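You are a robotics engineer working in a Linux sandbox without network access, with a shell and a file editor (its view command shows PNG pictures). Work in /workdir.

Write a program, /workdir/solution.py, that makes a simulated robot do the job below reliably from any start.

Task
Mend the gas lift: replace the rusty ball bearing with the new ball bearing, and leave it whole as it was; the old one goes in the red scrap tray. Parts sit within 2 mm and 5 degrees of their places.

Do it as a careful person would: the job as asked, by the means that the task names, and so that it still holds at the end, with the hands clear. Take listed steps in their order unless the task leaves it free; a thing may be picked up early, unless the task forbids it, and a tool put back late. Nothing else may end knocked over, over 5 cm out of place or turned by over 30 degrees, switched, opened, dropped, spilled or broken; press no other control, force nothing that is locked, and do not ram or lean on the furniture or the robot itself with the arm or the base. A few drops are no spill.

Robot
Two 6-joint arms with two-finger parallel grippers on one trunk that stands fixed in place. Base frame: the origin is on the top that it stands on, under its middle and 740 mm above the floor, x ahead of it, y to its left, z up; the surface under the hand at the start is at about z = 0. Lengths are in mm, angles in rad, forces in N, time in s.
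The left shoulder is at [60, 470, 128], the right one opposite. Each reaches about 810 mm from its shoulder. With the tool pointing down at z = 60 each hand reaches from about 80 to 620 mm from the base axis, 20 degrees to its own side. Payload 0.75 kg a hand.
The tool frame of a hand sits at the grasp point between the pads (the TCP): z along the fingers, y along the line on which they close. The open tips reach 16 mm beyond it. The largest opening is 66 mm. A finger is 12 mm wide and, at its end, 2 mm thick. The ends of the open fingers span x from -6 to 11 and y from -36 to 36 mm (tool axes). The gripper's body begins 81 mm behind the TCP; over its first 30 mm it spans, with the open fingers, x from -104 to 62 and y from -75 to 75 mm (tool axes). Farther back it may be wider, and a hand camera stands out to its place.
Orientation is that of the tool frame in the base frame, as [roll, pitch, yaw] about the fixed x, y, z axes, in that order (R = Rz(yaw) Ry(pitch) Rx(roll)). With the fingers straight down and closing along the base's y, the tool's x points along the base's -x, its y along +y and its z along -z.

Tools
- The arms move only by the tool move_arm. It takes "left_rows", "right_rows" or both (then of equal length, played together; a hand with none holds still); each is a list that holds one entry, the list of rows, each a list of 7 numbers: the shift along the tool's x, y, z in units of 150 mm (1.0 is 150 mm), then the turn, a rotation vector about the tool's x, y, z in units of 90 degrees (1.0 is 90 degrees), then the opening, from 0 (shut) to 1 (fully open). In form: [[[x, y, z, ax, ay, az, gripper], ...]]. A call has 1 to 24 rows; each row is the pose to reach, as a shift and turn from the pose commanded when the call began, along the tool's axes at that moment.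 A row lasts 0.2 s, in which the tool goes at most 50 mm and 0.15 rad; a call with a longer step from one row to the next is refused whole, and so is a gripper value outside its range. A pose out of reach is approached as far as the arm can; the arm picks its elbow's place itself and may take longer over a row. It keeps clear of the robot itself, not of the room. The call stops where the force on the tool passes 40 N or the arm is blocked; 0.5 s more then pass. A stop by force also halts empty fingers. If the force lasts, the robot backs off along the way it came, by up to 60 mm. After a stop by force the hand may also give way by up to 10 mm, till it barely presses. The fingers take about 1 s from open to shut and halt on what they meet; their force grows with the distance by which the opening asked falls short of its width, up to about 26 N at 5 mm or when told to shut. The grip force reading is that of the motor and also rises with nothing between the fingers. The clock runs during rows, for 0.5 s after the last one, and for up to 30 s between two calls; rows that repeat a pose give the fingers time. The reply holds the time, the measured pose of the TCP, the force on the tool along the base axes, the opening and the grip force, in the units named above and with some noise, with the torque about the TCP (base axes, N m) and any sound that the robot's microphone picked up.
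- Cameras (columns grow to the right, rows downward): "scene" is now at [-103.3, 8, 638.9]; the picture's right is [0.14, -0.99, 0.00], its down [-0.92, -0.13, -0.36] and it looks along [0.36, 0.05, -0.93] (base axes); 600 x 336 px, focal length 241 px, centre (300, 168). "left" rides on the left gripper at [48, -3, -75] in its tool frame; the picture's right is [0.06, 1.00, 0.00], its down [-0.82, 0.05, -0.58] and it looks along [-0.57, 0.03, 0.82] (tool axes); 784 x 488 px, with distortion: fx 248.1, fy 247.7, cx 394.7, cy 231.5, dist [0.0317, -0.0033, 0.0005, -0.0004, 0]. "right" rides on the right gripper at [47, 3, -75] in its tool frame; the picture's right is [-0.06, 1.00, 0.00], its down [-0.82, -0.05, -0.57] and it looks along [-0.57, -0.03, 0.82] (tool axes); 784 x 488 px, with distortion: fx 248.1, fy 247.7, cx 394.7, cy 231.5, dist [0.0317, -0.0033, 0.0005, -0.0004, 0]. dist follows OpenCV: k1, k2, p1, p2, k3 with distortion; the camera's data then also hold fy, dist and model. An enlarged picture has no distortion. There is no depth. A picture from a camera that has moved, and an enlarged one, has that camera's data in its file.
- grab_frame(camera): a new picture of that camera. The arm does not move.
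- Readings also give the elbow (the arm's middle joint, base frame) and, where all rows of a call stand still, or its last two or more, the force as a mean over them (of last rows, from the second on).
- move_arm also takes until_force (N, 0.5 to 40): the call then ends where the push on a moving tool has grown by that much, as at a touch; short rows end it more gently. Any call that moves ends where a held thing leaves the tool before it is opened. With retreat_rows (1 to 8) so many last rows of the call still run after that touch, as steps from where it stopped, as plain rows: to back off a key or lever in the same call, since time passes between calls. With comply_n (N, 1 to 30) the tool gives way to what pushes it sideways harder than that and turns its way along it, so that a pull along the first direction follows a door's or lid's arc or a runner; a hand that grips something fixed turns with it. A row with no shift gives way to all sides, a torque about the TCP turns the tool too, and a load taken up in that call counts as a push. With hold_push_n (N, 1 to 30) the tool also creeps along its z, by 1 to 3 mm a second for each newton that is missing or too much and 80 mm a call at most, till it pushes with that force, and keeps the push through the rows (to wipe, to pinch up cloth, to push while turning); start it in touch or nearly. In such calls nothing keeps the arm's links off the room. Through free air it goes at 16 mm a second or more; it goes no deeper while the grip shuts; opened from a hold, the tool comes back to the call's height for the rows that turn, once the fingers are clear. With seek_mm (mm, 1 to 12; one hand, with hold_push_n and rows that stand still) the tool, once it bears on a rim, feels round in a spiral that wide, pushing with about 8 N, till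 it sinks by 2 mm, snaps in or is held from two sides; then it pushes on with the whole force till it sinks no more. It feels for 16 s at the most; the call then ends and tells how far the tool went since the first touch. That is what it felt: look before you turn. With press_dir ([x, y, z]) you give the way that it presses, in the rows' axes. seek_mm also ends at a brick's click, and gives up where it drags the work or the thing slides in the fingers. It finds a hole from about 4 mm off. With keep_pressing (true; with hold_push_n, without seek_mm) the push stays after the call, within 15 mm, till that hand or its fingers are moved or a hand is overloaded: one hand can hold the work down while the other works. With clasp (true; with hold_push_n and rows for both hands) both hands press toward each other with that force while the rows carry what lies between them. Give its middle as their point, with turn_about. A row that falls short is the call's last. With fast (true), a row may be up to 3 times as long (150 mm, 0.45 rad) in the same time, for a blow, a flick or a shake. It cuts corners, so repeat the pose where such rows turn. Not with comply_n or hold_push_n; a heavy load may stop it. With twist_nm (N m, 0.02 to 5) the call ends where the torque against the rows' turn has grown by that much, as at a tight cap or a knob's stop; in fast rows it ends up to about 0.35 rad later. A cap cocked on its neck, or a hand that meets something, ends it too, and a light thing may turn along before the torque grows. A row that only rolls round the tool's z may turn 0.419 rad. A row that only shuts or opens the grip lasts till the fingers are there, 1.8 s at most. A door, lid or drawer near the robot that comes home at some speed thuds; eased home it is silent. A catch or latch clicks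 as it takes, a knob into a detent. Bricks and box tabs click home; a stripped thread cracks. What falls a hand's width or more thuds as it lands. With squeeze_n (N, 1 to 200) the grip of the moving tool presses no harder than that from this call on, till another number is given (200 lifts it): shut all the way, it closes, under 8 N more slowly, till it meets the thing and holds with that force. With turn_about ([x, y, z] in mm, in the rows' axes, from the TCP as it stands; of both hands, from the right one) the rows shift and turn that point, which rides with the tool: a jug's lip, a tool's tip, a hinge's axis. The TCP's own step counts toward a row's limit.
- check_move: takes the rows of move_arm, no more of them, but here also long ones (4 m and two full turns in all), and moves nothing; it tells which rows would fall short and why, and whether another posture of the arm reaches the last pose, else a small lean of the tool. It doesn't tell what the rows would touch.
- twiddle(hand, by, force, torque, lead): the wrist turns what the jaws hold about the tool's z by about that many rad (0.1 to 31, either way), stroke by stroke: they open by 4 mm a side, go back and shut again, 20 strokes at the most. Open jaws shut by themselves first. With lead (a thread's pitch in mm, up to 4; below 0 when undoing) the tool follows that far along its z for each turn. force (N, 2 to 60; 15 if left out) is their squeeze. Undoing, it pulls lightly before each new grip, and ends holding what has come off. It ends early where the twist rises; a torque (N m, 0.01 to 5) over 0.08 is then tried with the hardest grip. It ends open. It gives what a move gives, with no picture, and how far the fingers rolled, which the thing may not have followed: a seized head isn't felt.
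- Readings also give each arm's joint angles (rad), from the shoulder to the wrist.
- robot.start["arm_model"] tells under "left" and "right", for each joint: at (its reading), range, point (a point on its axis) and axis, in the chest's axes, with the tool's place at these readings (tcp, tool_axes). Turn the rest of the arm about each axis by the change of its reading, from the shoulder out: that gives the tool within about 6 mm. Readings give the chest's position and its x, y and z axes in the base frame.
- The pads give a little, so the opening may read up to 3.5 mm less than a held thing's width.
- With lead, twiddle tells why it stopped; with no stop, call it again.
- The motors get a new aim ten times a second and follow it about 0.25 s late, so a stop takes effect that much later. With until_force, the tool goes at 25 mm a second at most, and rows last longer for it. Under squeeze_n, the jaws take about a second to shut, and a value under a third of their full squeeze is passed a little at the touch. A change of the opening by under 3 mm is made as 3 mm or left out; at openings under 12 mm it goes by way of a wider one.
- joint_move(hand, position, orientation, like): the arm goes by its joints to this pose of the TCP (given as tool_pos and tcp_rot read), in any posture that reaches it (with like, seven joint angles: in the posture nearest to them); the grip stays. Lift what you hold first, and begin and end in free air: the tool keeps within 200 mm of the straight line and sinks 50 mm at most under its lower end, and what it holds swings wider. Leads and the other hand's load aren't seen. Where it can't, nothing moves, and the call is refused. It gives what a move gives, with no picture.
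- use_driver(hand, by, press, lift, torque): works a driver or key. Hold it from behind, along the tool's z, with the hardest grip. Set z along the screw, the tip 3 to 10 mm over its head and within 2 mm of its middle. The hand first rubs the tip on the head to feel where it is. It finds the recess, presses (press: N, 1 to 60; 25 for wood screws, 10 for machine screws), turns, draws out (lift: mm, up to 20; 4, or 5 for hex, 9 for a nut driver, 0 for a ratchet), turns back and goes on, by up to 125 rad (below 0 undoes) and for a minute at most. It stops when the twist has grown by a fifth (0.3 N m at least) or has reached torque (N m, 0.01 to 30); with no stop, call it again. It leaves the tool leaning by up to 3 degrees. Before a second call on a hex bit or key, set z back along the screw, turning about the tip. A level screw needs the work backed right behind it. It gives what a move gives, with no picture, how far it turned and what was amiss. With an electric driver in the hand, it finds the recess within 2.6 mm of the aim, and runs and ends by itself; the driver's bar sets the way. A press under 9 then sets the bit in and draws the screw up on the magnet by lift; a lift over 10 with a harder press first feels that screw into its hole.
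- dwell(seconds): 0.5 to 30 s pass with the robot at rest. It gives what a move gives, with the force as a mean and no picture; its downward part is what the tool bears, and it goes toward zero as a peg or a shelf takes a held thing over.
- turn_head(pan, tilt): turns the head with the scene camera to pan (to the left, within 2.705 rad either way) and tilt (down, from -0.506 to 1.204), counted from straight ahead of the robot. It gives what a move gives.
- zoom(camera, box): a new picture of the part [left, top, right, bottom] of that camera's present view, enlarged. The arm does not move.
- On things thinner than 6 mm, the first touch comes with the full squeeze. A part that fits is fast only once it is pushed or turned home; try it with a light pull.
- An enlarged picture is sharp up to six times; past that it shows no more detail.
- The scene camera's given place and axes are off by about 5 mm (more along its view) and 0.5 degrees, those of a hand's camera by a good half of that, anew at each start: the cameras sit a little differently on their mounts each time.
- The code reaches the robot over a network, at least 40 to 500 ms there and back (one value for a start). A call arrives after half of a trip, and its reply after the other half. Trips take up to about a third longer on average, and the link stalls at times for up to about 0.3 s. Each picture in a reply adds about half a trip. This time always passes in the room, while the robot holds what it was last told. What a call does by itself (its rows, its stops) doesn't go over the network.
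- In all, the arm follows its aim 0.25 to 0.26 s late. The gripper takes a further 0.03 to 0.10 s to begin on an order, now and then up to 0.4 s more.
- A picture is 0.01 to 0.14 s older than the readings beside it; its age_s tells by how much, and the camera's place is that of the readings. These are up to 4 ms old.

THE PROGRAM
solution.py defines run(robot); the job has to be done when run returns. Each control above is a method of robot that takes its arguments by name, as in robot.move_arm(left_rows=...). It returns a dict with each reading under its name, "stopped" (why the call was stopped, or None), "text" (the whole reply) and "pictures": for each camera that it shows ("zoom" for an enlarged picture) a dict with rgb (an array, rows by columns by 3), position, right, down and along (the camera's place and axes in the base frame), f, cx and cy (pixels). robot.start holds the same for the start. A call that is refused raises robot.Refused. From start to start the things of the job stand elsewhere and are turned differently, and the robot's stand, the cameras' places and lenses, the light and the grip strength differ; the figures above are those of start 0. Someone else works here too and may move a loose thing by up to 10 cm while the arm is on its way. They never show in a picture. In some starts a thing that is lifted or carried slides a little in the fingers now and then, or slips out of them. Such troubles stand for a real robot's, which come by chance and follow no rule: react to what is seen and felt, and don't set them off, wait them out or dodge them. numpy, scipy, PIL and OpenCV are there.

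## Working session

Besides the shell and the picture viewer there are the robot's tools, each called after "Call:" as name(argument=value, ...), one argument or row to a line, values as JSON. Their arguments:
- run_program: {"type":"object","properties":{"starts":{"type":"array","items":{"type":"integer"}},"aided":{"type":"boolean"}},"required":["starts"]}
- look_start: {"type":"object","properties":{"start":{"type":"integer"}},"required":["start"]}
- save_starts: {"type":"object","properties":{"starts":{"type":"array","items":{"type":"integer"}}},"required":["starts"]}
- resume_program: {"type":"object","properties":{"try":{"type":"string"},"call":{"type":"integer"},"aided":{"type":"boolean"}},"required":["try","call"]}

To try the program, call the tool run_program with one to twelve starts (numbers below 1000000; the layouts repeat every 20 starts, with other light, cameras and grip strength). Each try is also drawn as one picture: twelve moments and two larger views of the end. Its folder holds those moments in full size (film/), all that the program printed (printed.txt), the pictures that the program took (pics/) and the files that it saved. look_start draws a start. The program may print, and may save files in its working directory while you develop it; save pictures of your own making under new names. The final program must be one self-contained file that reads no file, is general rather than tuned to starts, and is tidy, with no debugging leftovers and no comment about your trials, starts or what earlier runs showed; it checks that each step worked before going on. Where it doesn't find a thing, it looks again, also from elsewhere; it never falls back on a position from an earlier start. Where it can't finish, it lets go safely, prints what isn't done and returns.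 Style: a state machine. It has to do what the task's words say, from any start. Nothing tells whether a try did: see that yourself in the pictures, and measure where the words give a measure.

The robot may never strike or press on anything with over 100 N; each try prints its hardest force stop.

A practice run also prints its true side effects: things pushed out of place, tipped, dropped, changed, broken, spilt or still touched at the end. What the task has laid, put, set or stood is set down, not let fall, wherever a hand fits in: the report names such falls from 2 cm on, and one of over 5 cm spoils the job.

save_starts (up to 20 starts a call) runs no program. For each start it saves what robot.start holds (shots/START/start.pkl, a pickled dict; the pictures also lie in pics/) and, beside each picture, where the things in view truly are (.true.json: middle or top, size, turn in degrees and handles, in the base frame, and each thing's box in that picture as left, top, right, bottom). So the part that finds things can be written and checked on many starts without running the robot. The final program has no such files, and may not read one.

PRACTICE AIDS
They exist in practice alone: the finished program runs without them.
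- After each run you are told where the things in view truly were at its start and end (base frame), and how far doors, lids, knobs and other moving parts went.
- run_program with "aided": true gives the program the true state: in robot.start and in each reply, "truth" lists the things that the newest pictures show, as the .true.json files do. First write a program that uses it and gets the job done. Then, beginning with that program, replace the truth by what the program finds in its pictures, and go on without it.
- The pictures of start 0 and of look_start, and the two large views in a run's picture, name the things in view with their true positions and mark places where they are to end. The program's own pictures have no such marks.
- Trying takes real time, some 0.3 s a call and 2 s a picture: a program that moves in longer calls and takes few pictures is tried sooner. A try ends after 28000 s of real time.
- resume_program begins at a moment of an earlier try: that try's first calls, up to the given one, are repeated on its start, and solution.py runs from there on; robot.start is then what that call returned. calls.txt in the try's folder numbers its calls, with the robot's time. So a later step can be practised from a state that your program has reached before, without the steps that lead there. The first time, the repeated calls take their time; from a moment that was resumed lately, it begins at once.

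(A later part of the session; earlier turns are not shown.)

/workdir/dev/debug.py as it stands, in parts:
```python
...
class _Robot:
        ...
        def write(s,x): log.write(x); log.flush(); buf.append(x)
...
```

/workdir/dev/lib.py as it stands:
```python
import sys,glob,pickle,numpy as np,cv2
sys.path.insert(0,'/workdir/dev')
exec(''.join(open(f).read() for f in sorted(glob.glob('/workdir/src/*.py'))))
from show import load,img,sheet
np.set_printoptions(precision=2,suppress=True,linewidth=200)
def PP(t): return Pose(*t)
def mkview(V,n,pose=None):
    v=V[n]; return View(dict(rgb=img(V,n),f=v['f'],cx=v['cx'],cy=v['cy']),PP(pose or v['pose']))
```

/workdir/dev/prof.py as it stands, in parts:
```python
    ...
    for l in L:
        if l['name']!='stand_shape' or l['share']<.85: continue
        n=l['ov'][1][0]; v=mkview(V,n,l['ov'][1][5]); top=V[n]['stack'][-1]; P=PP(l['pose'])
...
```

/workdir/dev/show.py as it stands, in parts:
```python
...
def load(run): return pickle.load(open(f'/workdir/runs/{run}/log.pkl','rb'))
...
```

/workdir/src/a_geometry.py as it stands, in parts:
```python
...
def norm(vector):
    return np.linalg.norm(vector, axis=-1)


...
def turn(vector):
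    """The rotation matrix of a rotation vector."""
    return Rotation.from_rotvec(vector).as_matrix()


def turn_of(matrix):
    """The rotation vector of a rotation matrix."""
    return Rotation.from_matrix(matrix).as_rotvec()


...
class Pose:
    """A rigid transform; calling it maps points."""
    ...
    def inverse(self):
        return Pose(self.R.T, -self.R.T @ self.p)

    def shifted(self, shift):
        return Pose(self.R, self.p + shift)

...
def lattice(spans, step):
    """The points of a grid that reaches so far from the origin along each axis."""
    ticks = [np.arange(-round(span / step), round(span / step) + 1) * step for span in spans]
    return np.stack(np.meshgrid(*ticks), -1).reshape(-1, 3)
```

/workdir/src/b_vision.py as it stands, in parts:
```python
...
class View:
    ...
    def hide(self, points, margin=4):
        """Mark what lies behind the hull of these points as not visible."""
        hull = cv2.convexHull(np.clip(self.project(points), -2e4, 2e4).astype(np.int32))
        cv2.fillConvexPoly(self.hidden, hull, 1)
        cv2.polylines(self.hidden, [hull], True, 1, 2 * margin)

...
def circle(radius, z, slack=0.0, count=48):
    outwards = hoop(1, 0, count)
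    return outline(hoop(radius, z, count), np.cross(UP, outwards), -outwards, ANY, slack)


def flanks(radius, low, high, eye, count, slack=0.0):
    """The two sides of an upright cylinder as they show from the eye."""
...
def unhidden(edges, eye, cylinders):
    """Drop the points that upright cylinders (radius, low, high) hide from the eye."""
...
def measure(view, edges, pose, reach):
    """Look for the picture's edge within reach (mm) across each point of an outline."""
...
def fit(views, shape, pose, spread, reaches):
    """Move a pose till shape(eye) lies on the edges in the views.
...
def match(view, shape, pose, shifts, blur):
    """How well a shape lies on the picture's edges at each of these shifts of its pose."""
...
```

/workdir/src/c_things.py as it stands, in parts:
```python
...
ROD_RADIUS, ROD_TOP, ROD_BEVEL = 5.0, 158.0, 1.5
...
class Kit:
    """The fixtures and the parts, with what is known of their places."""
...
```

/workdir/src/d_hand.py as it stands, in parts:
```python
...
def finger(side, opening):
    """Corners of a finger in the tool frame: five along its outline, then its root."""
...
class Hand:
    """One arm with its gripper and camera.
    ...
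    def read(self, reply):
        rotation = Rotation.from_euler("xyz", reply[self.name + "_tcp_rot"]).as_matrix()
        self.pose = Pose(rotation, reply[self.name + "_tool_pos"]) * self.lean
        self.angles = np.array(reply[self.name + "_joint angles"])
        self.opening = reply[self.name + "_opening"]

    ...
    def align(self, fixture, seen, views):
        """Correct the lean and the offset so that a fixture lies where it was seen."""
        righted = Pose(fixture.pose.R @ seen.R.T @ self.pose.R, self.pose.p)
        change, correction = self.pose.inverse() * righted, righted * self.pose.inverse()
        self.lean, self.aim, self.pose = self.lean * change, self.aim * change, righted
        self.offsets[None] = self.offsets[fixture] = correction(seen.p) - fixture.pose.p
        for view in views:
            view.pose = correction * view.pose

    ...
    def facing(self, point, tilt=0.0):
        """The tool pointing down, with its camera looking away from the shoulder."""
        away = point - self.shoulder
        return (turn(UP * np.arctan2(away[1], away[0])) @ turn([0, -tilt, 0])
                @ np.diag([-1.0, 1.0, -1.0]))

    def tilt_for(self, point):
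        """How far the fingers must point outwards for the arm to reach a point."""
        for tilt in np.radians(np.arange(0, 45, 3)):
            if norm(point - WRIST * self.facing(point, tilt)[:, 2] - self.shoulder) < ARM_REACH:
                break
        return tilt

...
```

```bash
cd /workdir && cat > dev/lg.sh <<'E'
#!/bin/bash
# lg.sh RUN [from-pattern] : log without moves
grep -v '^  [0-9]* mv\|^  File\|^    [a-z_~^]\|^     ' /workdir/runs/$1/log.txt | sed 's/  */ /g' | cut -c1-${W:-150}
E
chmod +x dev/lg.sh; dev/lg.sh 012_start1 | grep -v "^== next\|^== carry\|TRUTH" | awk '/^== /{printf "%s\n",$0; next} /fit#/{ if ($2 ~ /stand|board|scrap/) {print substr($0,1,90)} else {sub(/share.*moved/,""); printf "%s", substr($0,1,22)}; next} {print}' | sed -n '6,400p'
```

```text
 fit#5 stand [8] share 0.93 moved [-22.24 20.85 1.11] [ 2.25 2.22 -1.51] at [ 188.92 -139.
 fit#6 stand_shape [8, 9] share 0.91 moved [0.07 0.03 0.25] [ 0.04 -0.04 0.01] at [ 197.3 
 fit#7 <lambda> [9]  [ NOTE retaining cap score 0.83 share 0.87 chroma [ 0.81 -0.54] lum 4.28
== grasp retaining cap call 10
 fit#8 <lambda> [10]   NOTE retaining cap score 0.82 share 0.82 chroma [ 0.78 -0.57] lum 4.10
 grasp [3.06 0.75 2.17]
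== lift retaining cap call 17
 fit#9 <lambda> [11]   hold [ 2.76 -0.05 2.44] [ 0.72 0.14 -57.29] change [-0.3 -0.05 0.27] [0.38 0.23 0. ]
 NOTE retaining cap score 0.79 share 0.89 chroma [ 0.75 -0.49] lum 3.69
== set_down retaining cap call 21
 fit#10 <lambda> [12]  hold [ 2.77 -0.06 2.44] [ 0.82 0.15 -57.29] change [ 0.01 -0.01 0. ] [0.1 0.01 0. ]
 NOTE retaining cap score 0.84 share 0.99 chroma [ 0.77 -0.55] lum 3.81
 fit#11 board [13] share 0.91 moved [ 9.48 -2.49 1.84] [ 0.16 -0.01 -0.49] at [251.65 76.9
short by retaining cap [ 0.53 0.81 -0.15]
== check retaining cap call 29
 fit#12 board [15] share 0.91 moved [-0.35 0.12 -0.11] [ 0.17 -0.04 0. ] at [250.79 77.01 
 fit#13 <lambda> [16]  NOTE retaining cap score 0.77 share 0.87 chroma [ 0.82 -0.67] lum 4.21
== approach brass washer call 32
 fit#14 stand [17] share 0.86 moved [ 0.05 -1.13 0.34] [-0.29 0.05 0.2 ] at [ 197.19 -150.
 fit#15 stand_shape [17, 18] share 0.93 moved [0.01 0.03 0.14] [ 0.05 -0.08 0.01] at [ 197
 fit#16 <lambda> [18]  NOTE brass washer score 0.95 share 0.76 chroma [ 0.23 -0.68] lum 4.53
== grasp brass washer call 35
 fit#17 <lambda> [19]  NOTE brass washer score 0.92 share 0.85 chroma [ 0.22 -0.7 ] lum 4.30
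 grasp [ 2.07 0.07 10.67]
== lift brass washer call 42
 fit#18 <lambda> [20]  hold [ 2.06 -0.06 10.97] [ 1.18 -0. -57.28] change [-0.01 -0.06 0.3 ] [0.56 0.14 0.01]
 NOTE brass washer score 0.92 share 0.82 chroma [ 0.25 -0.73] lum 4.22
== set_down brass washer call 47
 fit#19 <lambda> [21]  hold [ 2.01 -0.06 11.15] [ 0.64 -0.01 -57.29] change [-0.05 -0. 0.19] [-0.53 -0.01 -0.01]
 NOTE brass washer score 0.84 share 0.77 chroma [ 0.24 -0.69] lum 4.32
 fit#20 board [22] share 0.89 moved [-0.51 0.33 0.17] [-0.16 0.01 0.21] at [250.24 77.13 1
short by brass washer [ 0.33 -1.37 0.82]
== check brass washer call 55
 fit#21 board [24] share 0.97 moved [0.2 0.13 0.48] [ 0.07 -0.05 0.02] at [250.49 77.23 2.
 fit#22 <lambda> [25]  NOTE brass washer score 0.83 share 0.83 chroma [ 0.24 -0.69] lum 4.63
== approach column call 58
 fit#23 stand [26] share 0.88 moved [-0.21 0.26 -0.3 ] [-0.01 0.08 -0.2 ] at [ 196.88 -149
 fit#24 stand_shape [26, 27] share 0.95 moved [-0.02 0.02 0.02] [ 0.13 -0.04 0.01] at [ 19
 fit#25 <lambda> [27]  NOTE column score 0.73 share 0.76 chroma [0. 0.06] lum 3.78
== grasp column call 61
 fit#26 <lambda> [28]  NOTE column score 0.71 share 0.67 chroma [0.01 0.03] lum 3.48
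 grasp [ 3.49 0.15 -9.22]
== lift column call 68
 fit#27 <lambda> [29]  hold [ 3.07 -0.15 -9.26] [ 0.17 -0.26 -57.29] change [-0.42 -0.15 -0.05] [-0.06 0.03 -0. ]
 NOTE column score 0.71 share 0.62 chroma [0.04 0.05] lum 3.38
 fit#28 stand [30] share 1.00 moved [ 0.22 -0.07 0.31] [-0.03 0.06 -0.12] at [ 197.24 -149
 fit#29 stand_shape [30, 31] share 1.00 moved [-0.02 0.04 0.08] [ 0.01 -0.07 0.03] at [ 19
 fit#30 <lambda> [32]  hold [ 3.32 -0.13 -9.56] [ -0.16 -0.19 -57.3 ] change [ 0.25 0.02 -0.3 ] [-0.33 0.07 -0. ]
 NOTE column score 0.74 share 0.64 chroma [0. 0.01] lum 3.43
 miss [ 0.89 -0.34 -0.73]
 miss [ 0.54 -0.63 -0.62]
 miss [-0.51 -0.92 -0.92]
 miss [-0.56 -0.58 -1.53]
 miss [ 0.41 -1.33 -0.53]
 miss [ 0.13 0.08 -0.82]
== set_down column call 93
 fit#31 <lambda> [33]  hold [ 3.21 -0.16 -9.53] [ -0.4 -0.52 -57.29] change [-0.11 -0.02 0.04] [-0.25 -0.33 0. ]
 NOTE column score 0.80 share 0.68 chroma [-0.01 0. ] lum 3.45
short by column [0.13 0.08 0.07]
== check column call 100
 fit#32 <lambda> [35]  NOTE column score 0.70 share 0.69 chroma [-0. 0.04] lum 3.99
== approach bright washer call 102
 fit#33 stand [36] share 1.00 moved [-0.34 -0.36 -0.36] [-0.21 0.12 0.05] at [ 196.85 -149
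 fit#34 stand_shape [36, 37] share 0.89 moved [0.06 0.06 0.14] [ 0.2 -0.1 0.01] at [ 197.3
 fit#35 <lambda> [37]  NOTE bright washer score 0.79 share 0.62 chroma [-0.01 0.02] lum 4.75
== grasp bright washer call 105
 fit#36 <lambda> [38]  NOTE bright washer score 0.76 share 0.65 chroma [0. 0.04] lum 4.72
 grasp [4.02 0.26 8.28]
== lift bright washer call 111
 fit#37 <lambda> [39]  hold [ 4.67 -0.14 8.48] [ -0.43 0.68 -57.29] change [ 0.65 -0.14 0.19] [-0.22 0.57 0.01]
 NOTE bright washer score 0.78 share 0.57 chroma [0. 0.01] lum 4.27
== set_down bright washer call 117
 fit#38 <lambda> [40]  hold [ 4.64 -0.04 8.83] [ 0.89 1.03 -57.28] change [-0.03 0.1 0.36] [1.32 0.35 0.01]
 NOTE bright washer score 0.75 share 0.54 chroma [-0.01 0.04] lum 4.40
 fit#39 board [41] share 1.00 moved [ 0.76 0.12 -0.25] [-0.08 0.19 0.14] at [251.19 77.25 
short by bright washer [-0.6 -0.76 4.95]
== check bright washer call 124
 fit#40 board [43] share 1.00 moved [-0.15 0.31 0.55] [ 0.06 -0.02 0.16] at [251.3 77.61 2
 fit#41 <lambda> [44]  NOTE bright washer score 0.82 share 0.56 chroma [-0.01 0.05] lum 5.06
== approach rusty bearing call 127
 fit#42 stand [45] share 0.95 moved [0.93 0.12 0.3 ] [-0.14 -0.1 -0.6 ] at [ 197.88 -149.6
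 fit#43 stand_shape [45, 46] share 0.91 moved [ 0.12 -0.06 0.22] [ 0.19 -0.13 -0.1 ] at [ 
 fit#44 <lambda> [46]  NOTE rusty bearing score 0.81 share 0.46 chroma [ 0.39 -0.22] lum 4.04
== grasp rusty bearing call 130
 fit#45 <lambda> [47]  NOTE rusty bearing score 0.76 share 0.43 chroma [ 0.33 -0.21] lum 3.82
 grasp [3.96 1.25 5.62]
== lift rusty bearing call 139
 fit#46 <lambda> [48]  hold [ 4.29 -0.05 4.51] [ -6.82 -0.47 -56.89] change [ 0.33 -0.05 -1.11] [-0.78 -0.15 0.09]
 NOTE rusty bearing score 0.71 share 0.58 chroma [ 0.32 -0.12] lum 3.59
== set_down rusty bearing call 145
 fit#47 <lambda> [49]  hold [ 2.59 -0.16 6.99] [ -6.65 -0.55 -56.91] change [-1.7 -0.11 2.48] [ 0.17 -0.08 -0.02]
 NOTE rusty bearing score 0.76 share 0.52 chroma [ 0.39 -0.17] lum 3.64
 fit#48 board [50] share 0.92 moved [ 0.09 -0.66 -0.49] [-0.16 0.09 0.31] at [251.41 76.83
short by rusty bearing [-0.55 -1.52 1.35]
== check rusty bearing call 159
 fit#49 board [52] share 1.00 moved [0.25 0.22 0.45] [ 0.01 0.03 -0.11] at [251.81 77.39 2
 fit#50 <lambda> [53]  NOTE rusty bearing score 0.83 share 0.71 chroma [ 0.41 -0.26] lum 4.04
== approach rusty bearing call 163
 fit#51 board [54] share 0.98 moved [ 1.84 15.68 0.63] [0.97 0.63 0.81] at [258.04 83.75 0
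 fit#52 <lambda> [55]  NOTE rusty bearing score 0.76 share 0.59 chroma [ 0.4 -0.24] lum 4.10
== grasp rusty bearing call 166
 fit#53 <lambda> [56]  NOTE rusty bearing score 0.76 share 0.47 chroma [ 0.41 -0.21] lum 3.85
 grasp [ 3.19 -0.59 7.14]
== lift rusty bearing call 180
 fit#54 <lambda> [57]  hold [3.2 0.12 7.83] [ 1.62 -0.43 -57.27] change [0.02 0.12 0.68] [1.65 0.1 0.02]
 NOTE rusty bearing score 0.77 share 0.52 chroma [ 0.31 -0.12] lum 3.82
== set_down rusty bearing call 184
 fit#55 <lambda> [58]  hold [2.85 0.28 8.55] [ 2.58 -0.07 -57.24] change [-0.35 0.16 0.73] [0.95 0.36 0.03]
 NOTE rusty bearing score 0.74 share 0.49 chroma [ 0.34 -0.19] lum 3.99
 fit#56 scrap tray [59] share 0.98 moved [-15.23 -6.93 0.12] [ 0.04 0.88 -0.11] at [236.88
short by rusty bearing [-0.05 -0.21 -0.68]
== check rusty bearing call 191
 fit#57 scrap tray [61] share 1.00 moved [2.83 3.84 0.64] [-0.23 -0.27 0.15] at [240.73 27
 fit#58 <lambda> [62]  NOTE rusty bearing score 0.85 share 0.63 chroma [ 0.45 -0.27] lum 4.26
== approach new bearing call 195
 fit#59 board [63] share 1.00 moved [-0.76 -1.12 0.7 ] [ 0.01 -0.27 -0.39] at [251.07 76.2
 fit#60 <lambda> [64]  NOTE new bearing score 0.81 share 0.68 chroma [-0.34 0.35] lum 4.54
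== grasp new bearing call 199
 fit#61 <lambda> [65]  NOTE new bearing score 0.77 share 0.54 chroma [-0.39 0.34] lum 4.40
 grasp [0.45 0.12 4.31]
== lift new bearing call 209
 fit#62 <lambda> [66]  hold [ 0.31 -0.02 4.25] [-18.18 0.21 -54.33] change [-0.14 -0.02 -0.07] [-0.23 0.36 0.08]
 NOTE new bearing score 0.68 share 0.60 chroma [-0.33 0.11] lum 4.50
== set_down new bearing call 215
 fit#63 <lambda> [67]  hold [0.36 0.08 4.39] [-17.47 0.72 -54.56] change [0.05 0.1 0.14] [ 0.71 0.51 -0.23]
 NOTE new bearing score 0.66 share 0.54 chroma [-0.37 0.12] lum 4.35
 fit#64 stand [68] share 0.93 moved [ 0.11 -0.06 0.45] [-0.14 0.23 -0.23] at [ 197.42 -149
 fit#65 stand_shape [68, 69] share 0.89 moved [-0.01 0.03 -0.12] [ 0.27 -0.21 -0.03] at [ 
 fit#66 <lambda> [70]  hold [-1.99 0.17 7.46] [-18.46 1.31 -54.23] change [-2.35 0.09 3.07] [-0.99 0.59 0.34]
 NOTE new bearing score 0.62 share 0.44 chroma [-0.18 0.38] lum 4.13
 fit#67 stand [71] share 0.87 moved [1.72 0.2 0.86] [-0.17 0.11 -0.51] at [ 199.2 -150.14 
 fit#68 stand_shape [71, 72] share 0.99 moved [-0.06 0.03 -0. ] [ 0.12 -0.27 -0.04] at [ 1
 miss [-0.47 -0.28 0.69]
short by new bearing [ 2.7 1.45 -2.54]
== check new bearing call 228
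 fit#69 stand [73] share 0.90 moved [ 0.28 -0.48 0.18] [-0.25 0.31 -0.03] at [ 198.92 -150
 fit#70 stand_shape [73, 74] share 0.81 moved [-0.06 0.04 -0.05] [ 0.12 -0.29 -0.1 ] at [ 
 fit#71 <lambda> [74]  NOTE new bearing score 0.77 share 0.58 chroma [-0.07 0.15] lum 4.55
== approach bright washer call 231
 fit#72 board [75] share 1.00 moved [-1.84 1.02 -1.57] [0.26 1.05 1.81] at [249.19 77.56 1
 fit#73 <lambda> [76]  NOTE bright washer score 0.83 share 0.57 chroma [0. 0.04] lum 4.78
== grasp bright washer call 234
 fit#74 <lambda> [77]  NOTE bright washer score 0.87 share 0.57 chroma [-0.01 0.03] lum 4.77
 grasp [ 4. 3.5 12.62]
== lift bright washer call 242
 fit#75 <lambda> [78]  hold [ 3.49 0.07 11.47] [ 0.95 -0.19 -57.12] change [-0.51 0.07 -1.15] [ 1.86 -0.46 0. ]
 NOTE bright washer score 0.83 share 0.63 chroma [0.02 0.04] lum 4.57
== set_down bright washer call 246
 fit#76 <lambda> [79]  hold [ 3.39 0.14 12.07] [ 2.44 -0.2 -57.08] change [-0.11 0.07 0.6 ] [ 1.49 -0.01 0.04]
 NOTE bright washer score 0.78 share 0.56 chroma [-0.02 0.03] lum 4.29
 fit#77 stand [80] share 1.00 moved [-1.11 1. -2.22] [-0.43 -0.92 -0.08] at [ 197.84 -148.
 fit#78 stand_shape [80, 81] share 0.65 moved [0.84 1.16 1.2 ] [ 0.45 0.13 -0.46] at [ 195
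 fit#79 <lambda> [82]  hold [ 3.55 -0.53 11.11] [ 2.56 -0.18 -57.07] change [ 0.16 -0.67 -0.96] [0.12 0.01 0.01]
 NOTE bright washer score 0.22 share 0.17 chroma [-0.29 -0.03] lum 4.53
 fit#80 stand [83] share 0.48 moved [ 0.7 2.45 -8.29] [-0.08 -0.26 -1.71] at [ 196.09 -145
Traceback (most recent call last):
<run_path>.Trouble: the stand is not where it was
```

```bash
cd /workdir && sed -n '/== grasp bright washer call 234/,$p' runs/012_start1/log.txt | grep ' mv ' | cut -c1-140; grep -m1 "changed by" runs/012_start1/log.txt | cut -c80-400; python3 dev/show.py 3 012_start1 46 47 66 71 74 75 79 80 36
```

```text
  235 mv r 3 [-1.94 -6.98 22.83]  -> [235.8, 56.6, 32.8] F [2.5, 7.5, -1.8] o 41.9 
  236 mv r 2 [-2.68  3.42 -7.86]  -> [235.4, 56.6, 36.5] F [-0.6, 0.1, -3.1] o 41.9 
  237 mv r 2 [-1.28 -0.46 -0.59]  -> [236.0, 58.9, 42.7] F [-1.0, -4.0, -0.9] o 41.9 
  239 mv r 2 [ 3.25 -1.28 13.4 ]  -> [236.4, 58.9, 32.5] F [3.8, 8.2, -0.1] o 41.9 
  240 mv r 2 [-0.47 -0.44  6.59]  -> [236.7, 60.1, 30.8] F [1.0, 3.4, 0.0] o 41.9 
  241 mv r 2 [0.42 0.13 0.11]  -> [236.7, 60.1, 30.8] F [1.3, 3.2, 1.1] o 41.9 
  242 mv r 1 [ 0. -0.  0.]  -> [239.8, 58.9, 30.2] F [1.5, 3.1, 1.8] o 25.7 
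  244 mv r 2 [ -2.48   3.12 -20.  ]  -> [235.2, 57.2, 36.7] F [0.6, -0.2, -3.0] o 25.7 
  245 mv r 2 [-2.51 -3.33 -1.44]  -> [237.6, 58.8, 42.2] F [0.0, -2.5, -2.2] o 25.7 
  246 mv r 11 [ 188.46  -23.04 -177.55]  -> [200.2, -132.5, 217.2] F [1.4, 6.0, 0.6] o 25.7 
  250 mv r 4 [ 9.22 -0.48 29.16]  -> [196.9, -144.0, 188.9] F [2.5, 5.1, 1.4] o 25.7 
  251 mv r 2 [ 0.14 -0.05  4.44]  -> [196.8, -144.1, 186.7] F [2.2, 2.9, 1.2] o 25.7 
6, 0.6, 1.7] o 21.1 (right hand): the force on the tool changed by as much as was asked; the commanded pose now lies on the row's line, as far along as the tool got
```

View /workdir/m.png

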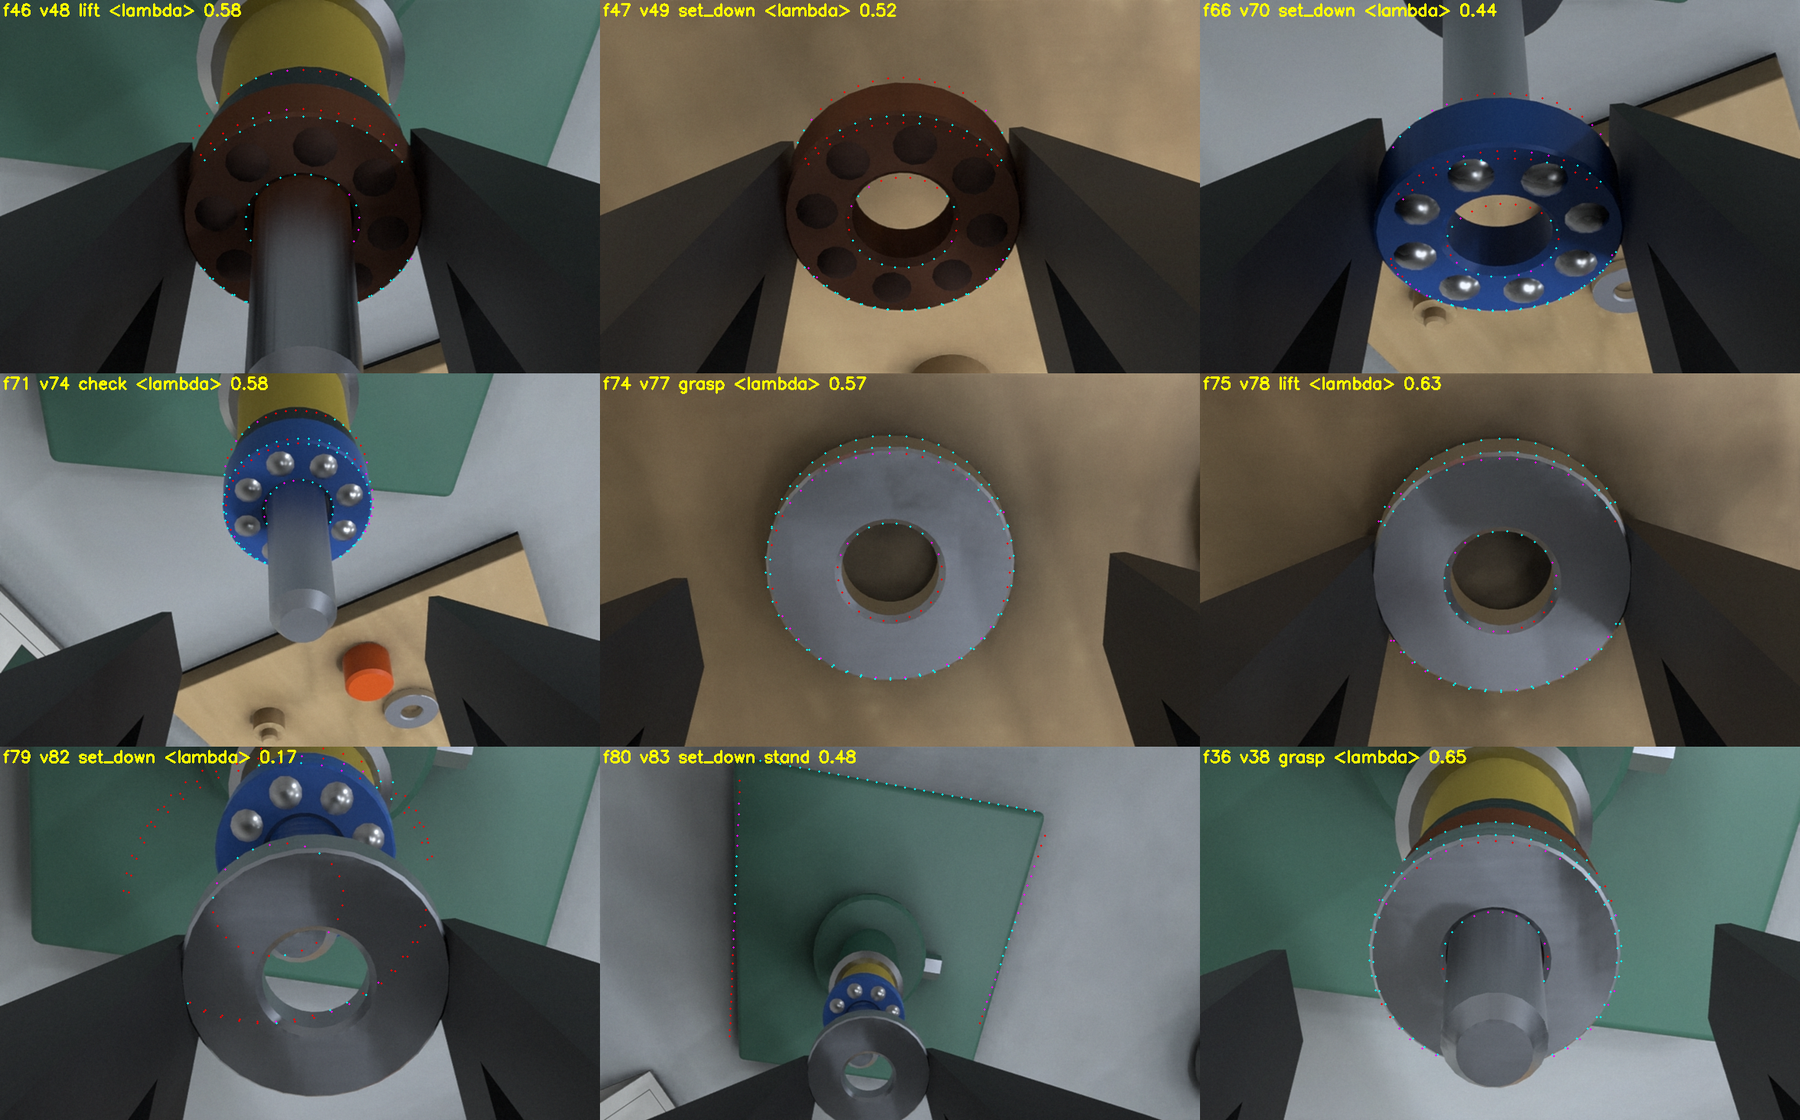

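```bash
cd /workdir && cat > /tmp/t.py <<'E'
from lib import *
L,V=load('012_start1')
for n in (76,77,78,79,80,81,82,83):
    v=V[n]; print(n,round(v['f'],1),round(v['cx'],1),round(v['cy'],1),v['tool'][1],(PP(v['tool']).inverse()*PP(v['pose'])).p, np.degrees(turn_of((PP(v['tool']).inverse()*PP(v['pose'])).R)))
E
cd dev && python3 /tmp/t.py 2>&1 || PYTHONPATH=. python3 /tmp/t.py; cd ..; ls runs/012_start1/pics | tail -6; tail -8 runs/012_start1/calls.txt | cut -c1-200; python3 dev/show.py 2 012_start1 v79 v82 v80 v81
```

```text
Traceback (most recent call last):
  File "/tmp/t.py", line 1, in <module>
    from lib import *
ModuleNotFoundError: No module named 'lib'
286_zoom.json
286_zoom.png
289_zoom.json
289_zoom.png
290_zoom.json
290_zoom.png
246 315.4 s move_arm
247 315.7 s zoom
248 316.3 s zoom
249 316.9 s zoom
250 318.8 s move_arm
251 320.0 s move_arm
252 320.3 s zoom
253 321.1 s zoomTraceback (most recent call last):
  File "/tmp/t.py", line 1, in <module>
    from lib import *
  File "/workdir/dev/lib.py", line 1, in <module>
    import sys,glob,pickle,numpy as np,cv2
ModuleNotFoundError: No module named 'cv2'
```

View /workdir/m.png

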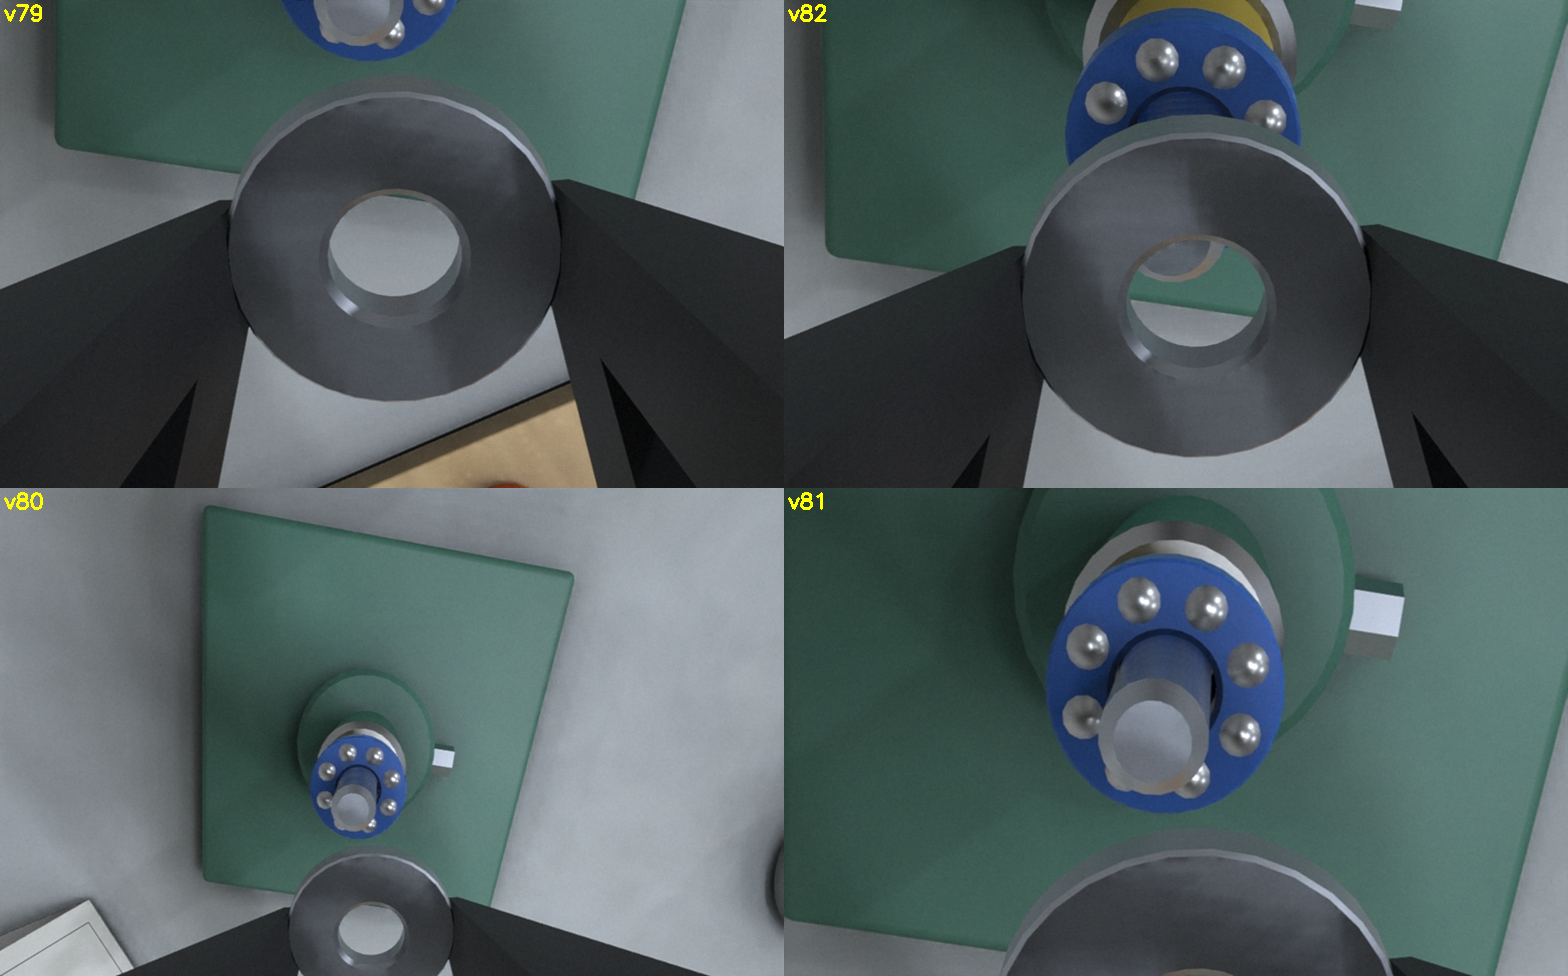

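```bash
cd /workdir && cp /tmp/t.py dev/t.py && python3 dev/t.py; cat >> dev/t.py <<'E'
for k in (76,78,79): print(L[k]['pose'][0],np.linalg.det(L[k]['pose'][0]))
E
python3 dev/t.py | tail -9
```

```text
76 874.0 401.1 464.4 [232.35  57.1   68.45] [ 46.66   2.66 -76.56] [-26.86 -28.5   90.23]
77 1293.8 390.1 538.0 [235.43  59.49  44.27] [ 46.66   2.66 -76.56] [-26.86 -28.5   90.23]
78 1215.3 395.1 471.3 [238.73  59.18  30.45] [ 46.66   2.66 -76.56] [-26.86 -28.5   90.23]
79 1202.3 395.1 456.6 [ 199.82 -132.19  217.44] [ 46.66   2.66 -76.56] [-26.86 -28.5   90.23]
80 595.5 371.3 546.5 [ 199.82 -132.3   217.44] [ 46.66   2.66 -76.56] [-26.86 -28.5   90.23]
81 1479.7 413.7 810.6 [ 199.82 -132.41  217.43] [ 44.87   2.96 -75.59] [-26.86 -28.5   90.23]
82 1259.1 412.9 514.7 [ 196.04 -144.09  186.56] [ 39.93   3.74 -72.82] [-26.86 -28.5   90.23]
83 573.6 351.0 526.2 [ 195.94 -144.11  186.45] [ 39.93   3.74 -72.82] [-26.86 -28.5   90.23]
[[-0.34 -0.93  0.04]
 [-0.94  0.34 -0.  ]
 [-0.01 -0.04 -1.  ]] 0.986588076587938
[[ 0.82  0.57  0.  ]
 [-0.57  0.82 -0.01]
 [-0.01  0.01  1.  ]] 0.9999999999999989
[[-0.34 -0.93  0.04]
 [-0.94  0.34 -0.  ]
 [-0.01 -0.04 -1.  ]] 0.9865880765879379
```

```bash
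cd /workdir && python3 - <<'E'
p='src/d_hand.py'; s=open(p).read()
old=s[s.index("        righted = Pose(fixture.pose.R"):s.index("        self.offsets[None] = self.offsets[fixture]")]
s=s.replace(old,'''        change = Pose(turn(turn_of(fixture.pose.R @ seen.R.T) @ self.pose.R))
        correction = self.pose * change * self.pose.inverse()
        self.lean, self.aim, self.pose = self.lean * change, self.aim * change, self.pose * change
''')
open(p,'w').write(s)
E
sed -i "s/l\['share'\]<.85/l['share']<.8/" dev/prof.py; python3 dev/prof.py 012_start1 012_start0; grep -A3 "== carry bright" runs/012_start0/log.txt | cut -c1-200
```

```text
retaining cap 2 [(11.1, -1.4, 0.73), (9.5, 0.1, 0.69), (9.8, 1.1, 0.47), (11.6, -3.1, 0.4), (11.4, -3.9, 0.37), (11.3, -4.5, 0.36), (18.1, -11.8, 0.31), (13.2, -6.9, 0.3)]
brass washer 2 [(17.0, 0.1, 0.98), (23.8, -7.1, 0.98), (22.0, -4.7, 0.91), (6.1, 0.4, 0.61), (5.5, 0.2, 0.51), (5.9, 1.9, 0.5), (5.6, -1.6, 0.5), (5.1, -1.4, 0.49)]
column 2 [(23.8, -1.9, 0.94), (22.0, 0.5, 0.84), (24.3, -4.3, 0.61), (6.4, 0.5, 0.44), (4.9, -5.7, 0.42), (5.9, -1.3, 0.41), (5.8, -2.0, 0.41), (25.4, -7.0, 0.4)]
bright washer 4 [(13.4, 2.0, 0.34), (5.6, 1.2, 0.26), (13.3, -2.1, 0.26), (13.4, -1.3, 0.26), (13.1, -0.4, 0.26), (4.9, -0.8, 0.25), (6.0, 2.5, 0.25), (4.9, -2.1, 0.25)]
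rusty bearing 1 [(5.1, -1.3, 0.54), (5.5, -2.3, 0.53), (5.7, -1.5, 0.52), (12.5, -0.6, 0.51), (5.2, -0.1, 0.5), (5.2, -3.2, 0.5), (5.1, -3.6, 0.49), (12.3, -1.3, 0.48)]
dark washer 2 [(11.4, 0.1, 0.55), (5.8, 0.3, 0.52), (5.2, -1.5, 0.51), (5.0, -1.0, 0.49), (12.1, -1.4, 0.46), (11.3, -4.3, 0.41), (10.8, -6.0, 0.4), (11.0, -5.3, 0.4)]
new bearing 1 [(12.6, -1.8, 0.72), (6.1, -1.4, 0.56), (12.4, -8.2, 0.53), (5.8, -2.1, 0.5), (5.2, -2.9, 0.47), (5.1, -2.2, 0.46), (13.0, -6.8, 0.41), (12.5, -11.2, 0.39)]
== carry bright washer call 121
  122 mv r 12 [-198.15 -102.93  138.87]  -> [45.3, -31.5, 139.1] F [0.7, -7.0, -1.6] o 25.2 
Traceback (most recent call last):
  File "solution.py", line 1087, in run
```

```bash
cd /workdir && cat > dev/prof2.py <<'E'
from lib import *
# joint fit of a part's profile over logged fits
runs=sys.argv[1:]
init={'retaining cap':[11.05,1.5,0,0,0,18,.5],'brass washer':[17,.3,5.6,.6,0,5,.3],'column':[23.85,1.8,5.7,.6,0,105.5,1.],'bright washer':[13.5,.4,5.5,.8,0,5,.4],'rusty bearing':[12.5,0,6,0,1.25,7.75,0],'new bearing':[12.5,0,6,0,1.25,7.75,0]}
def shp(q,eye,rod):
    R,b,r,m,top,bot,bb=q; E=[];ids=[]
    def add(e,i): E.append(e); ids.append(np.full(len(e),i))
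    add(circle(R,-top-b),0)
    if b: add(circle(R-b,-top),1)
    add(circle(R,bb-bot),2)
    if r:
        add(circle(r,-top-m,count=24),3)
        if m: add(circle(r+m,-top,count=24),4)
        if bot<20:
            c=circle(r,m-bot,count=24); t=(-top-m-c[:,2])/(eye[2]-c[:,2]); k=norm(c[:,:2]+t[:,None]*(eye[:2]-c[:,:2]))<r-.2
            add(c[k],5)
    if bot>15: add(flanks(R,-bot,-b,eye,12),6)
    e=np.c_[np.vstack(E),np.concatenate(ids)]
    inner=np.isin(e[:,13],(3,5))
    o=unhidden(e[~inner],eye,[(R,bb-bot,-top-b)]); e=np.vstack([o,e[inner]])
    if rod>0: e=unhidden(e,eye,[(5,-bot,rod)])
    return e
data={}
for run in runs:
    L,V=load(run)
    for l in L:
        if 'part' not in l or abs(np.linalg.det(l['pose'][0])-1)>2e-4 or l['score']<.5: continue
        n=l['ov'][0][0]; v=mkview(V,n,l['ov'][0][5]); P=PP(l['pose'])
        held=abs(P.p).max()<30; T=Pose() if held else PP(V[n]['tool'])
        for s in (-1,1): v.hide(T(finger(s,V[n]['opening'])))
        k=Kit(); part=[p for p in k.parts if p.name==l['part']][0]
        onrod=l['part'] in V[n]['stack'] and l['state']!='set_down'
        rod=ROD_TOP-part.seat-part.height if onrod else 0
        data.setdefault(l['part'],[]).append([v,P,rod,held,l['state'],PP(l['pose0'])])
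for name,D in data.items():
    q=np.array(init[name],float); res={}; out=[]
    for v,P,rod,held,st,P0 in D:
        f=lambda eye:shp(q,eye,rod)[:,:13]
        sh=lattice((2,1,3) if held else (2,2,0),.4); sc=match(v,f,P,sh,.25); P1=P.shifted(sh[sc.argmax()])
        P1,share=fit([v],f,P1,[.03,.03,1e-4,2,2,3] ,[.8,.5,.3,.3])
        e=shp(q,P1.inverse()(v.pose.p),rod); m=measure(v,e,P1,.3)
        scale=v.focal/norm(P1.p-v.pose.p)
        for i in range(7):
            k=(e[:,13]==i)&(m['trust']>.5)
            res.setdefault(i,[]).extend((-m['shift'][k]/scale).tolist())
        out.append(f"{st[:3]}{'H' if held else 'R' if rod>0 else 'F'} {share:.2f} dz{(P1.p-P.p)[2]:+.1f}")
    print(name,{i:(len(r),round(float(np.median(r)),2),round(float(np.std(r)),2)) for i,r in res.items() if r}); print('   ',' | '.join(out))
E
python3 dev/prof2.py 012_start1 012_start0
```

```text
retaining cap {0: (348, 0.0, 0.05), 1: (352, -0.01, 0.03), 2: (202, -0.01, 0.04), 6: (135, 0.04, 0.08)}
    appF 0.87 dz+0.1 | graF 0.88 dz-0.0 | lifH 0.91 dz-0.1 | setH 0.99 dz-0.0 | cheF 0.88 dz+0.0 | appF 0.97 dz-0.0 | graF 0.87 dz+0.0 | lifH 0.93 dz-0.0 | setH 1.00 dz-0.0 | cheF 0.96 dz-0.1
brass washer {0: (427, -0.02, 0.1), 1: (417, 0.05, 0.1), 2: (174, -0.04, 0.11), 3: (169, -0.16, 0.22), 4: (173, -0.12, 0.07), 5: (53, -0.16, 0.17)}
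    appR 0.88 dz+0.7 | graR 0.83 dz+0.3 | lifH 0.87 dz-0.3 | setH 0.79 dz-0.1 | cheF 0.84 dz+0.0 | appR 0.87 dz+0.2 | graR 0.82 dz+0.3 | lifH 0.70 dz-0.4 | setH 0.74 dz+0.0 | cheF 0.81 dz-0.3
column {0: (435, -0.03, 0.13), 1: (465, 0.01, 0.09), 2: (107, 0.0, 0.1), 3: (215, -0.09, 0.14), 4: (203, 0.06, 0.11), 6: (80, 0.1, 0.21)}
    appR 0.75 dz+0.0 | graR 0.65 dz+0.0 | lifH 0.75 dz-0.3 | lifH 0.75 dz-0.0 | setH 0.76 dz-0.0 | cheF 0.79 dz+0.1 | appR 0.83 dz+0.0 | graR 0.74 dz+0.3 | lifH 0.74 dz-0.0 | lifH 0.74 dz-0.1 | setH 0.75 dz-0.0 | cheF 0.82 dz+0.2
bright washer {0: (385, -0.01, 0.09), 1: (346, 0.08, 0.11), 2: (166, -0.02, 0.09), 3: (180, -0.1, 0.16), 4: (160, -0.24, 0.07), 5: (48, -0.11, 0.11)}
    appR 0.80 dz+0.1 | graR 0.71 dz+1.4 | lifH 0.65 dz-1.4 | setH 0.60 dz-1.3 | cheF 0.64 dz+0.3 | appF 0.73 dz-0.0 | graF 0.60 dz+1.7 | appR 0.70 dz+1.9 | graR 0.68 dz+1.9 | lifH 0.70 dz-1.7
rusty bearing {0: (388, 0.0, 0.07), 2: (193, -0.02, 0.08), 3: (169, 0.04, 0.11), 5: (41, -0.13, 0.2)}
    appR 0.88 dz+0.5 | graR 0.82 dz+0.3 | lifH 0.73 dz+0.9 | setH 0.77 dz-1.7 | cheF 0.87 dz-0.3 | appF 0.85 dz+0.4 | graF 0.85 dz+0.6 | lifH 0.76 dz-0.9 | setH 0.74 dz-1.6 | cheF 0.84 dz-1.2
new bearing {0: (221, -0.0, 0.09), 2: (114, 0.0, 0.07), 3: (106, 0.15, 0.13), 5: (26, -0.1, 0.17)}
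    appF 0.83 dz-0.3 | graF 0.64 dz+0.6 | lifH 0.52 dz+0.1 | setH 0.67 dz-0.4 | setH 0.72 dz-3.5 | cheR 0.97 dz-0.5
```

```bash
cd /workdir && cat src/a_geometry.py src/b_vision.py src/c_things.py src/d_hand.py > solution.py && cat >> solution.py <<'E'
def run(robot):
    h=Hand(robot,'right')
    for z in (20,110,260):
      for ang in (-120,-90,-45,0,30,60):
        rows=[]; a=np.radians(ang); rs=np.arange(220,20,-10)
        for r in rs:
            P=np.array([r*np.cos(a),r*np.sin(a),z]); st=h.aim.inverse()*Pose(h.facing(P,h.tilt_for(P)),P)
            rows.append(np.r_[st.p/150,turn_of(st.R)/(np.pi/2),.6].tolist())
        rep=robot.check_move(right_rows=[rows])
        print(z,ang,rep['text'][:170].replace('\n',' '))
    print(rep['text'], [k for k in rep])
E
```

```text
(no output)
```

Call:
run_program(
  starts=[0],
)

```text
start 0: the program ran to its end; ended at 3 s after 18 calls; force stops 0; side effects: none; picture: runs/013_start0/film.png
truly, at the start (base frame, mm): gas lift stand middle [18.0, -153.0, 79.0], turned -79.0 degrees; new ball bearing middle [98.0, 134.0, 27.0], turned -90.0 degrees; lift column middle [18.0, -153.0, 88.0], turned -79.0 degrees; brass end washer middle [18.0, -153.0, 143.0], turned -79.0 degrees; retaining cap middle [18.0, -153.0, 156.0], turned -79.0 degrees; scrap tray top [127.0, 281.0, 4.0], turned -87.0 degrees; red scrap tray middle [127.0, 281.0, 18.0], turned -87.0 degrees
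truly, at the end (base frame, mm): gas lift stand middle [18.0, -153.0, 79.0], turned -79.0 degrees; new ball bearing middle [98.0, 134.0, 27.0], turned -90.0 degrees; lift column middle [18.0, -153.0, 88.0], turned -79.0 degrees; brass end washer middle [18.0, -153.0, 143.0], turned -79.0 degrees; retaining cap middle [18.0, -153.0, 156.0], turned -79.0 degrees; scrap tray top [127.0, 281.0, 4.0], turned -87.0 degrees; red scrap tray middle [127.0, 281.0, 18.0], turned -87.0 degrees
t hand would fall short: row 10, 11, 12, 13, 14, 15, 16, 17, 18, 19, 20 (row 10: the arm would meet the robot's body; short by 4.0 mm and 0.0 rad; no clear posture re
20 -45 right hand would fall short: row 14, 15, 16, 17, 18, 19, 20 (row 14: the arm would meet the robot's body; short by 9.0 mm and 0.017 rad; no clear posture reaches the last
20 0 right hand would fall short: row 13, 14, 15, 16, 17, 18, 19, 20 (row 13: the arm would meet the robot's body; short by 5.0 mm and 0.017 rad; no clear posture reaches the 
20 30 right hand would fall short: row 14, 15, 16, 17, 18, 19, 20 (row 14: the arm would meet the robot's body; short by 12.0 mm and 0.017 rad; no clear posture reaches the las
20 60 right hand would fall short: row 15, 16, 17, 18, 19, 20 (row 15: the arm would meet the robot's body; short by 4.0 mm and 0.0 rad; no clear posture reaches the last pose 
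110 -120 right hand would fall short: row 12, 13, 14, 15, 16, 17, 18, 19, 20 (row 12: the arm would meet the robot's body; short by 11.0 mm and 0.017 rad; no clear posture reaches
110 -90 right hand would fall short: row 11, 12, 13, 14, 15, 16, 17, 18, 19, 20 (row 11: the arm would meet the robot's body; short by 8.0 mm and 0.0 rad; no clear posture reache
110 -45 right hand would fall short: row 18, 19, 20 (row 18: the arm would meet the robot's body; short by 11.0 mm and 0.017 rad; no clear posture reaches the last pose from here
110 0 right hand would fall short: row 18, 19, 20 (row 18: the arm would meet the robot's body; short by 13.0 mm and 0.035 rad; no clear posture reaches the last pose from here
110 30 right hand would fall short: row 17, 18, 19, 20 (row 17: the arm would meet the robot's body; short by 6.0 mm and 0.017 rad; no clear posture reaches the last pose from h
110 60 right hand would fall short: row 18, 19, 20 (row 18: the arm would meet the robot's body; short by 9.0 mm and 0.017 rad; no clear posture reaches the last pose from here)
260 -120 right hand would fall short: row 9, 10, 11, 12, 13, 14, 15, 16, 17, 18, 19, 20 (row 9: the arm would meet the robot's body; short by 11.0 mm and 0.017 rad; no clear postu
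260 -90 right hand would fall short: row 20 (row 20: the arm would meet the robot's body; short by 6.0 mm and 0.0 rad; no clear posture reaches the last pose from here; it does w
260 -45 every row is in reach
260 0 every row is in reach
260 30 every row is in reach
260 60 every row is in reach
every row is in reach ['stopped', 'text', 'every row is in reach', 'pictures']
```

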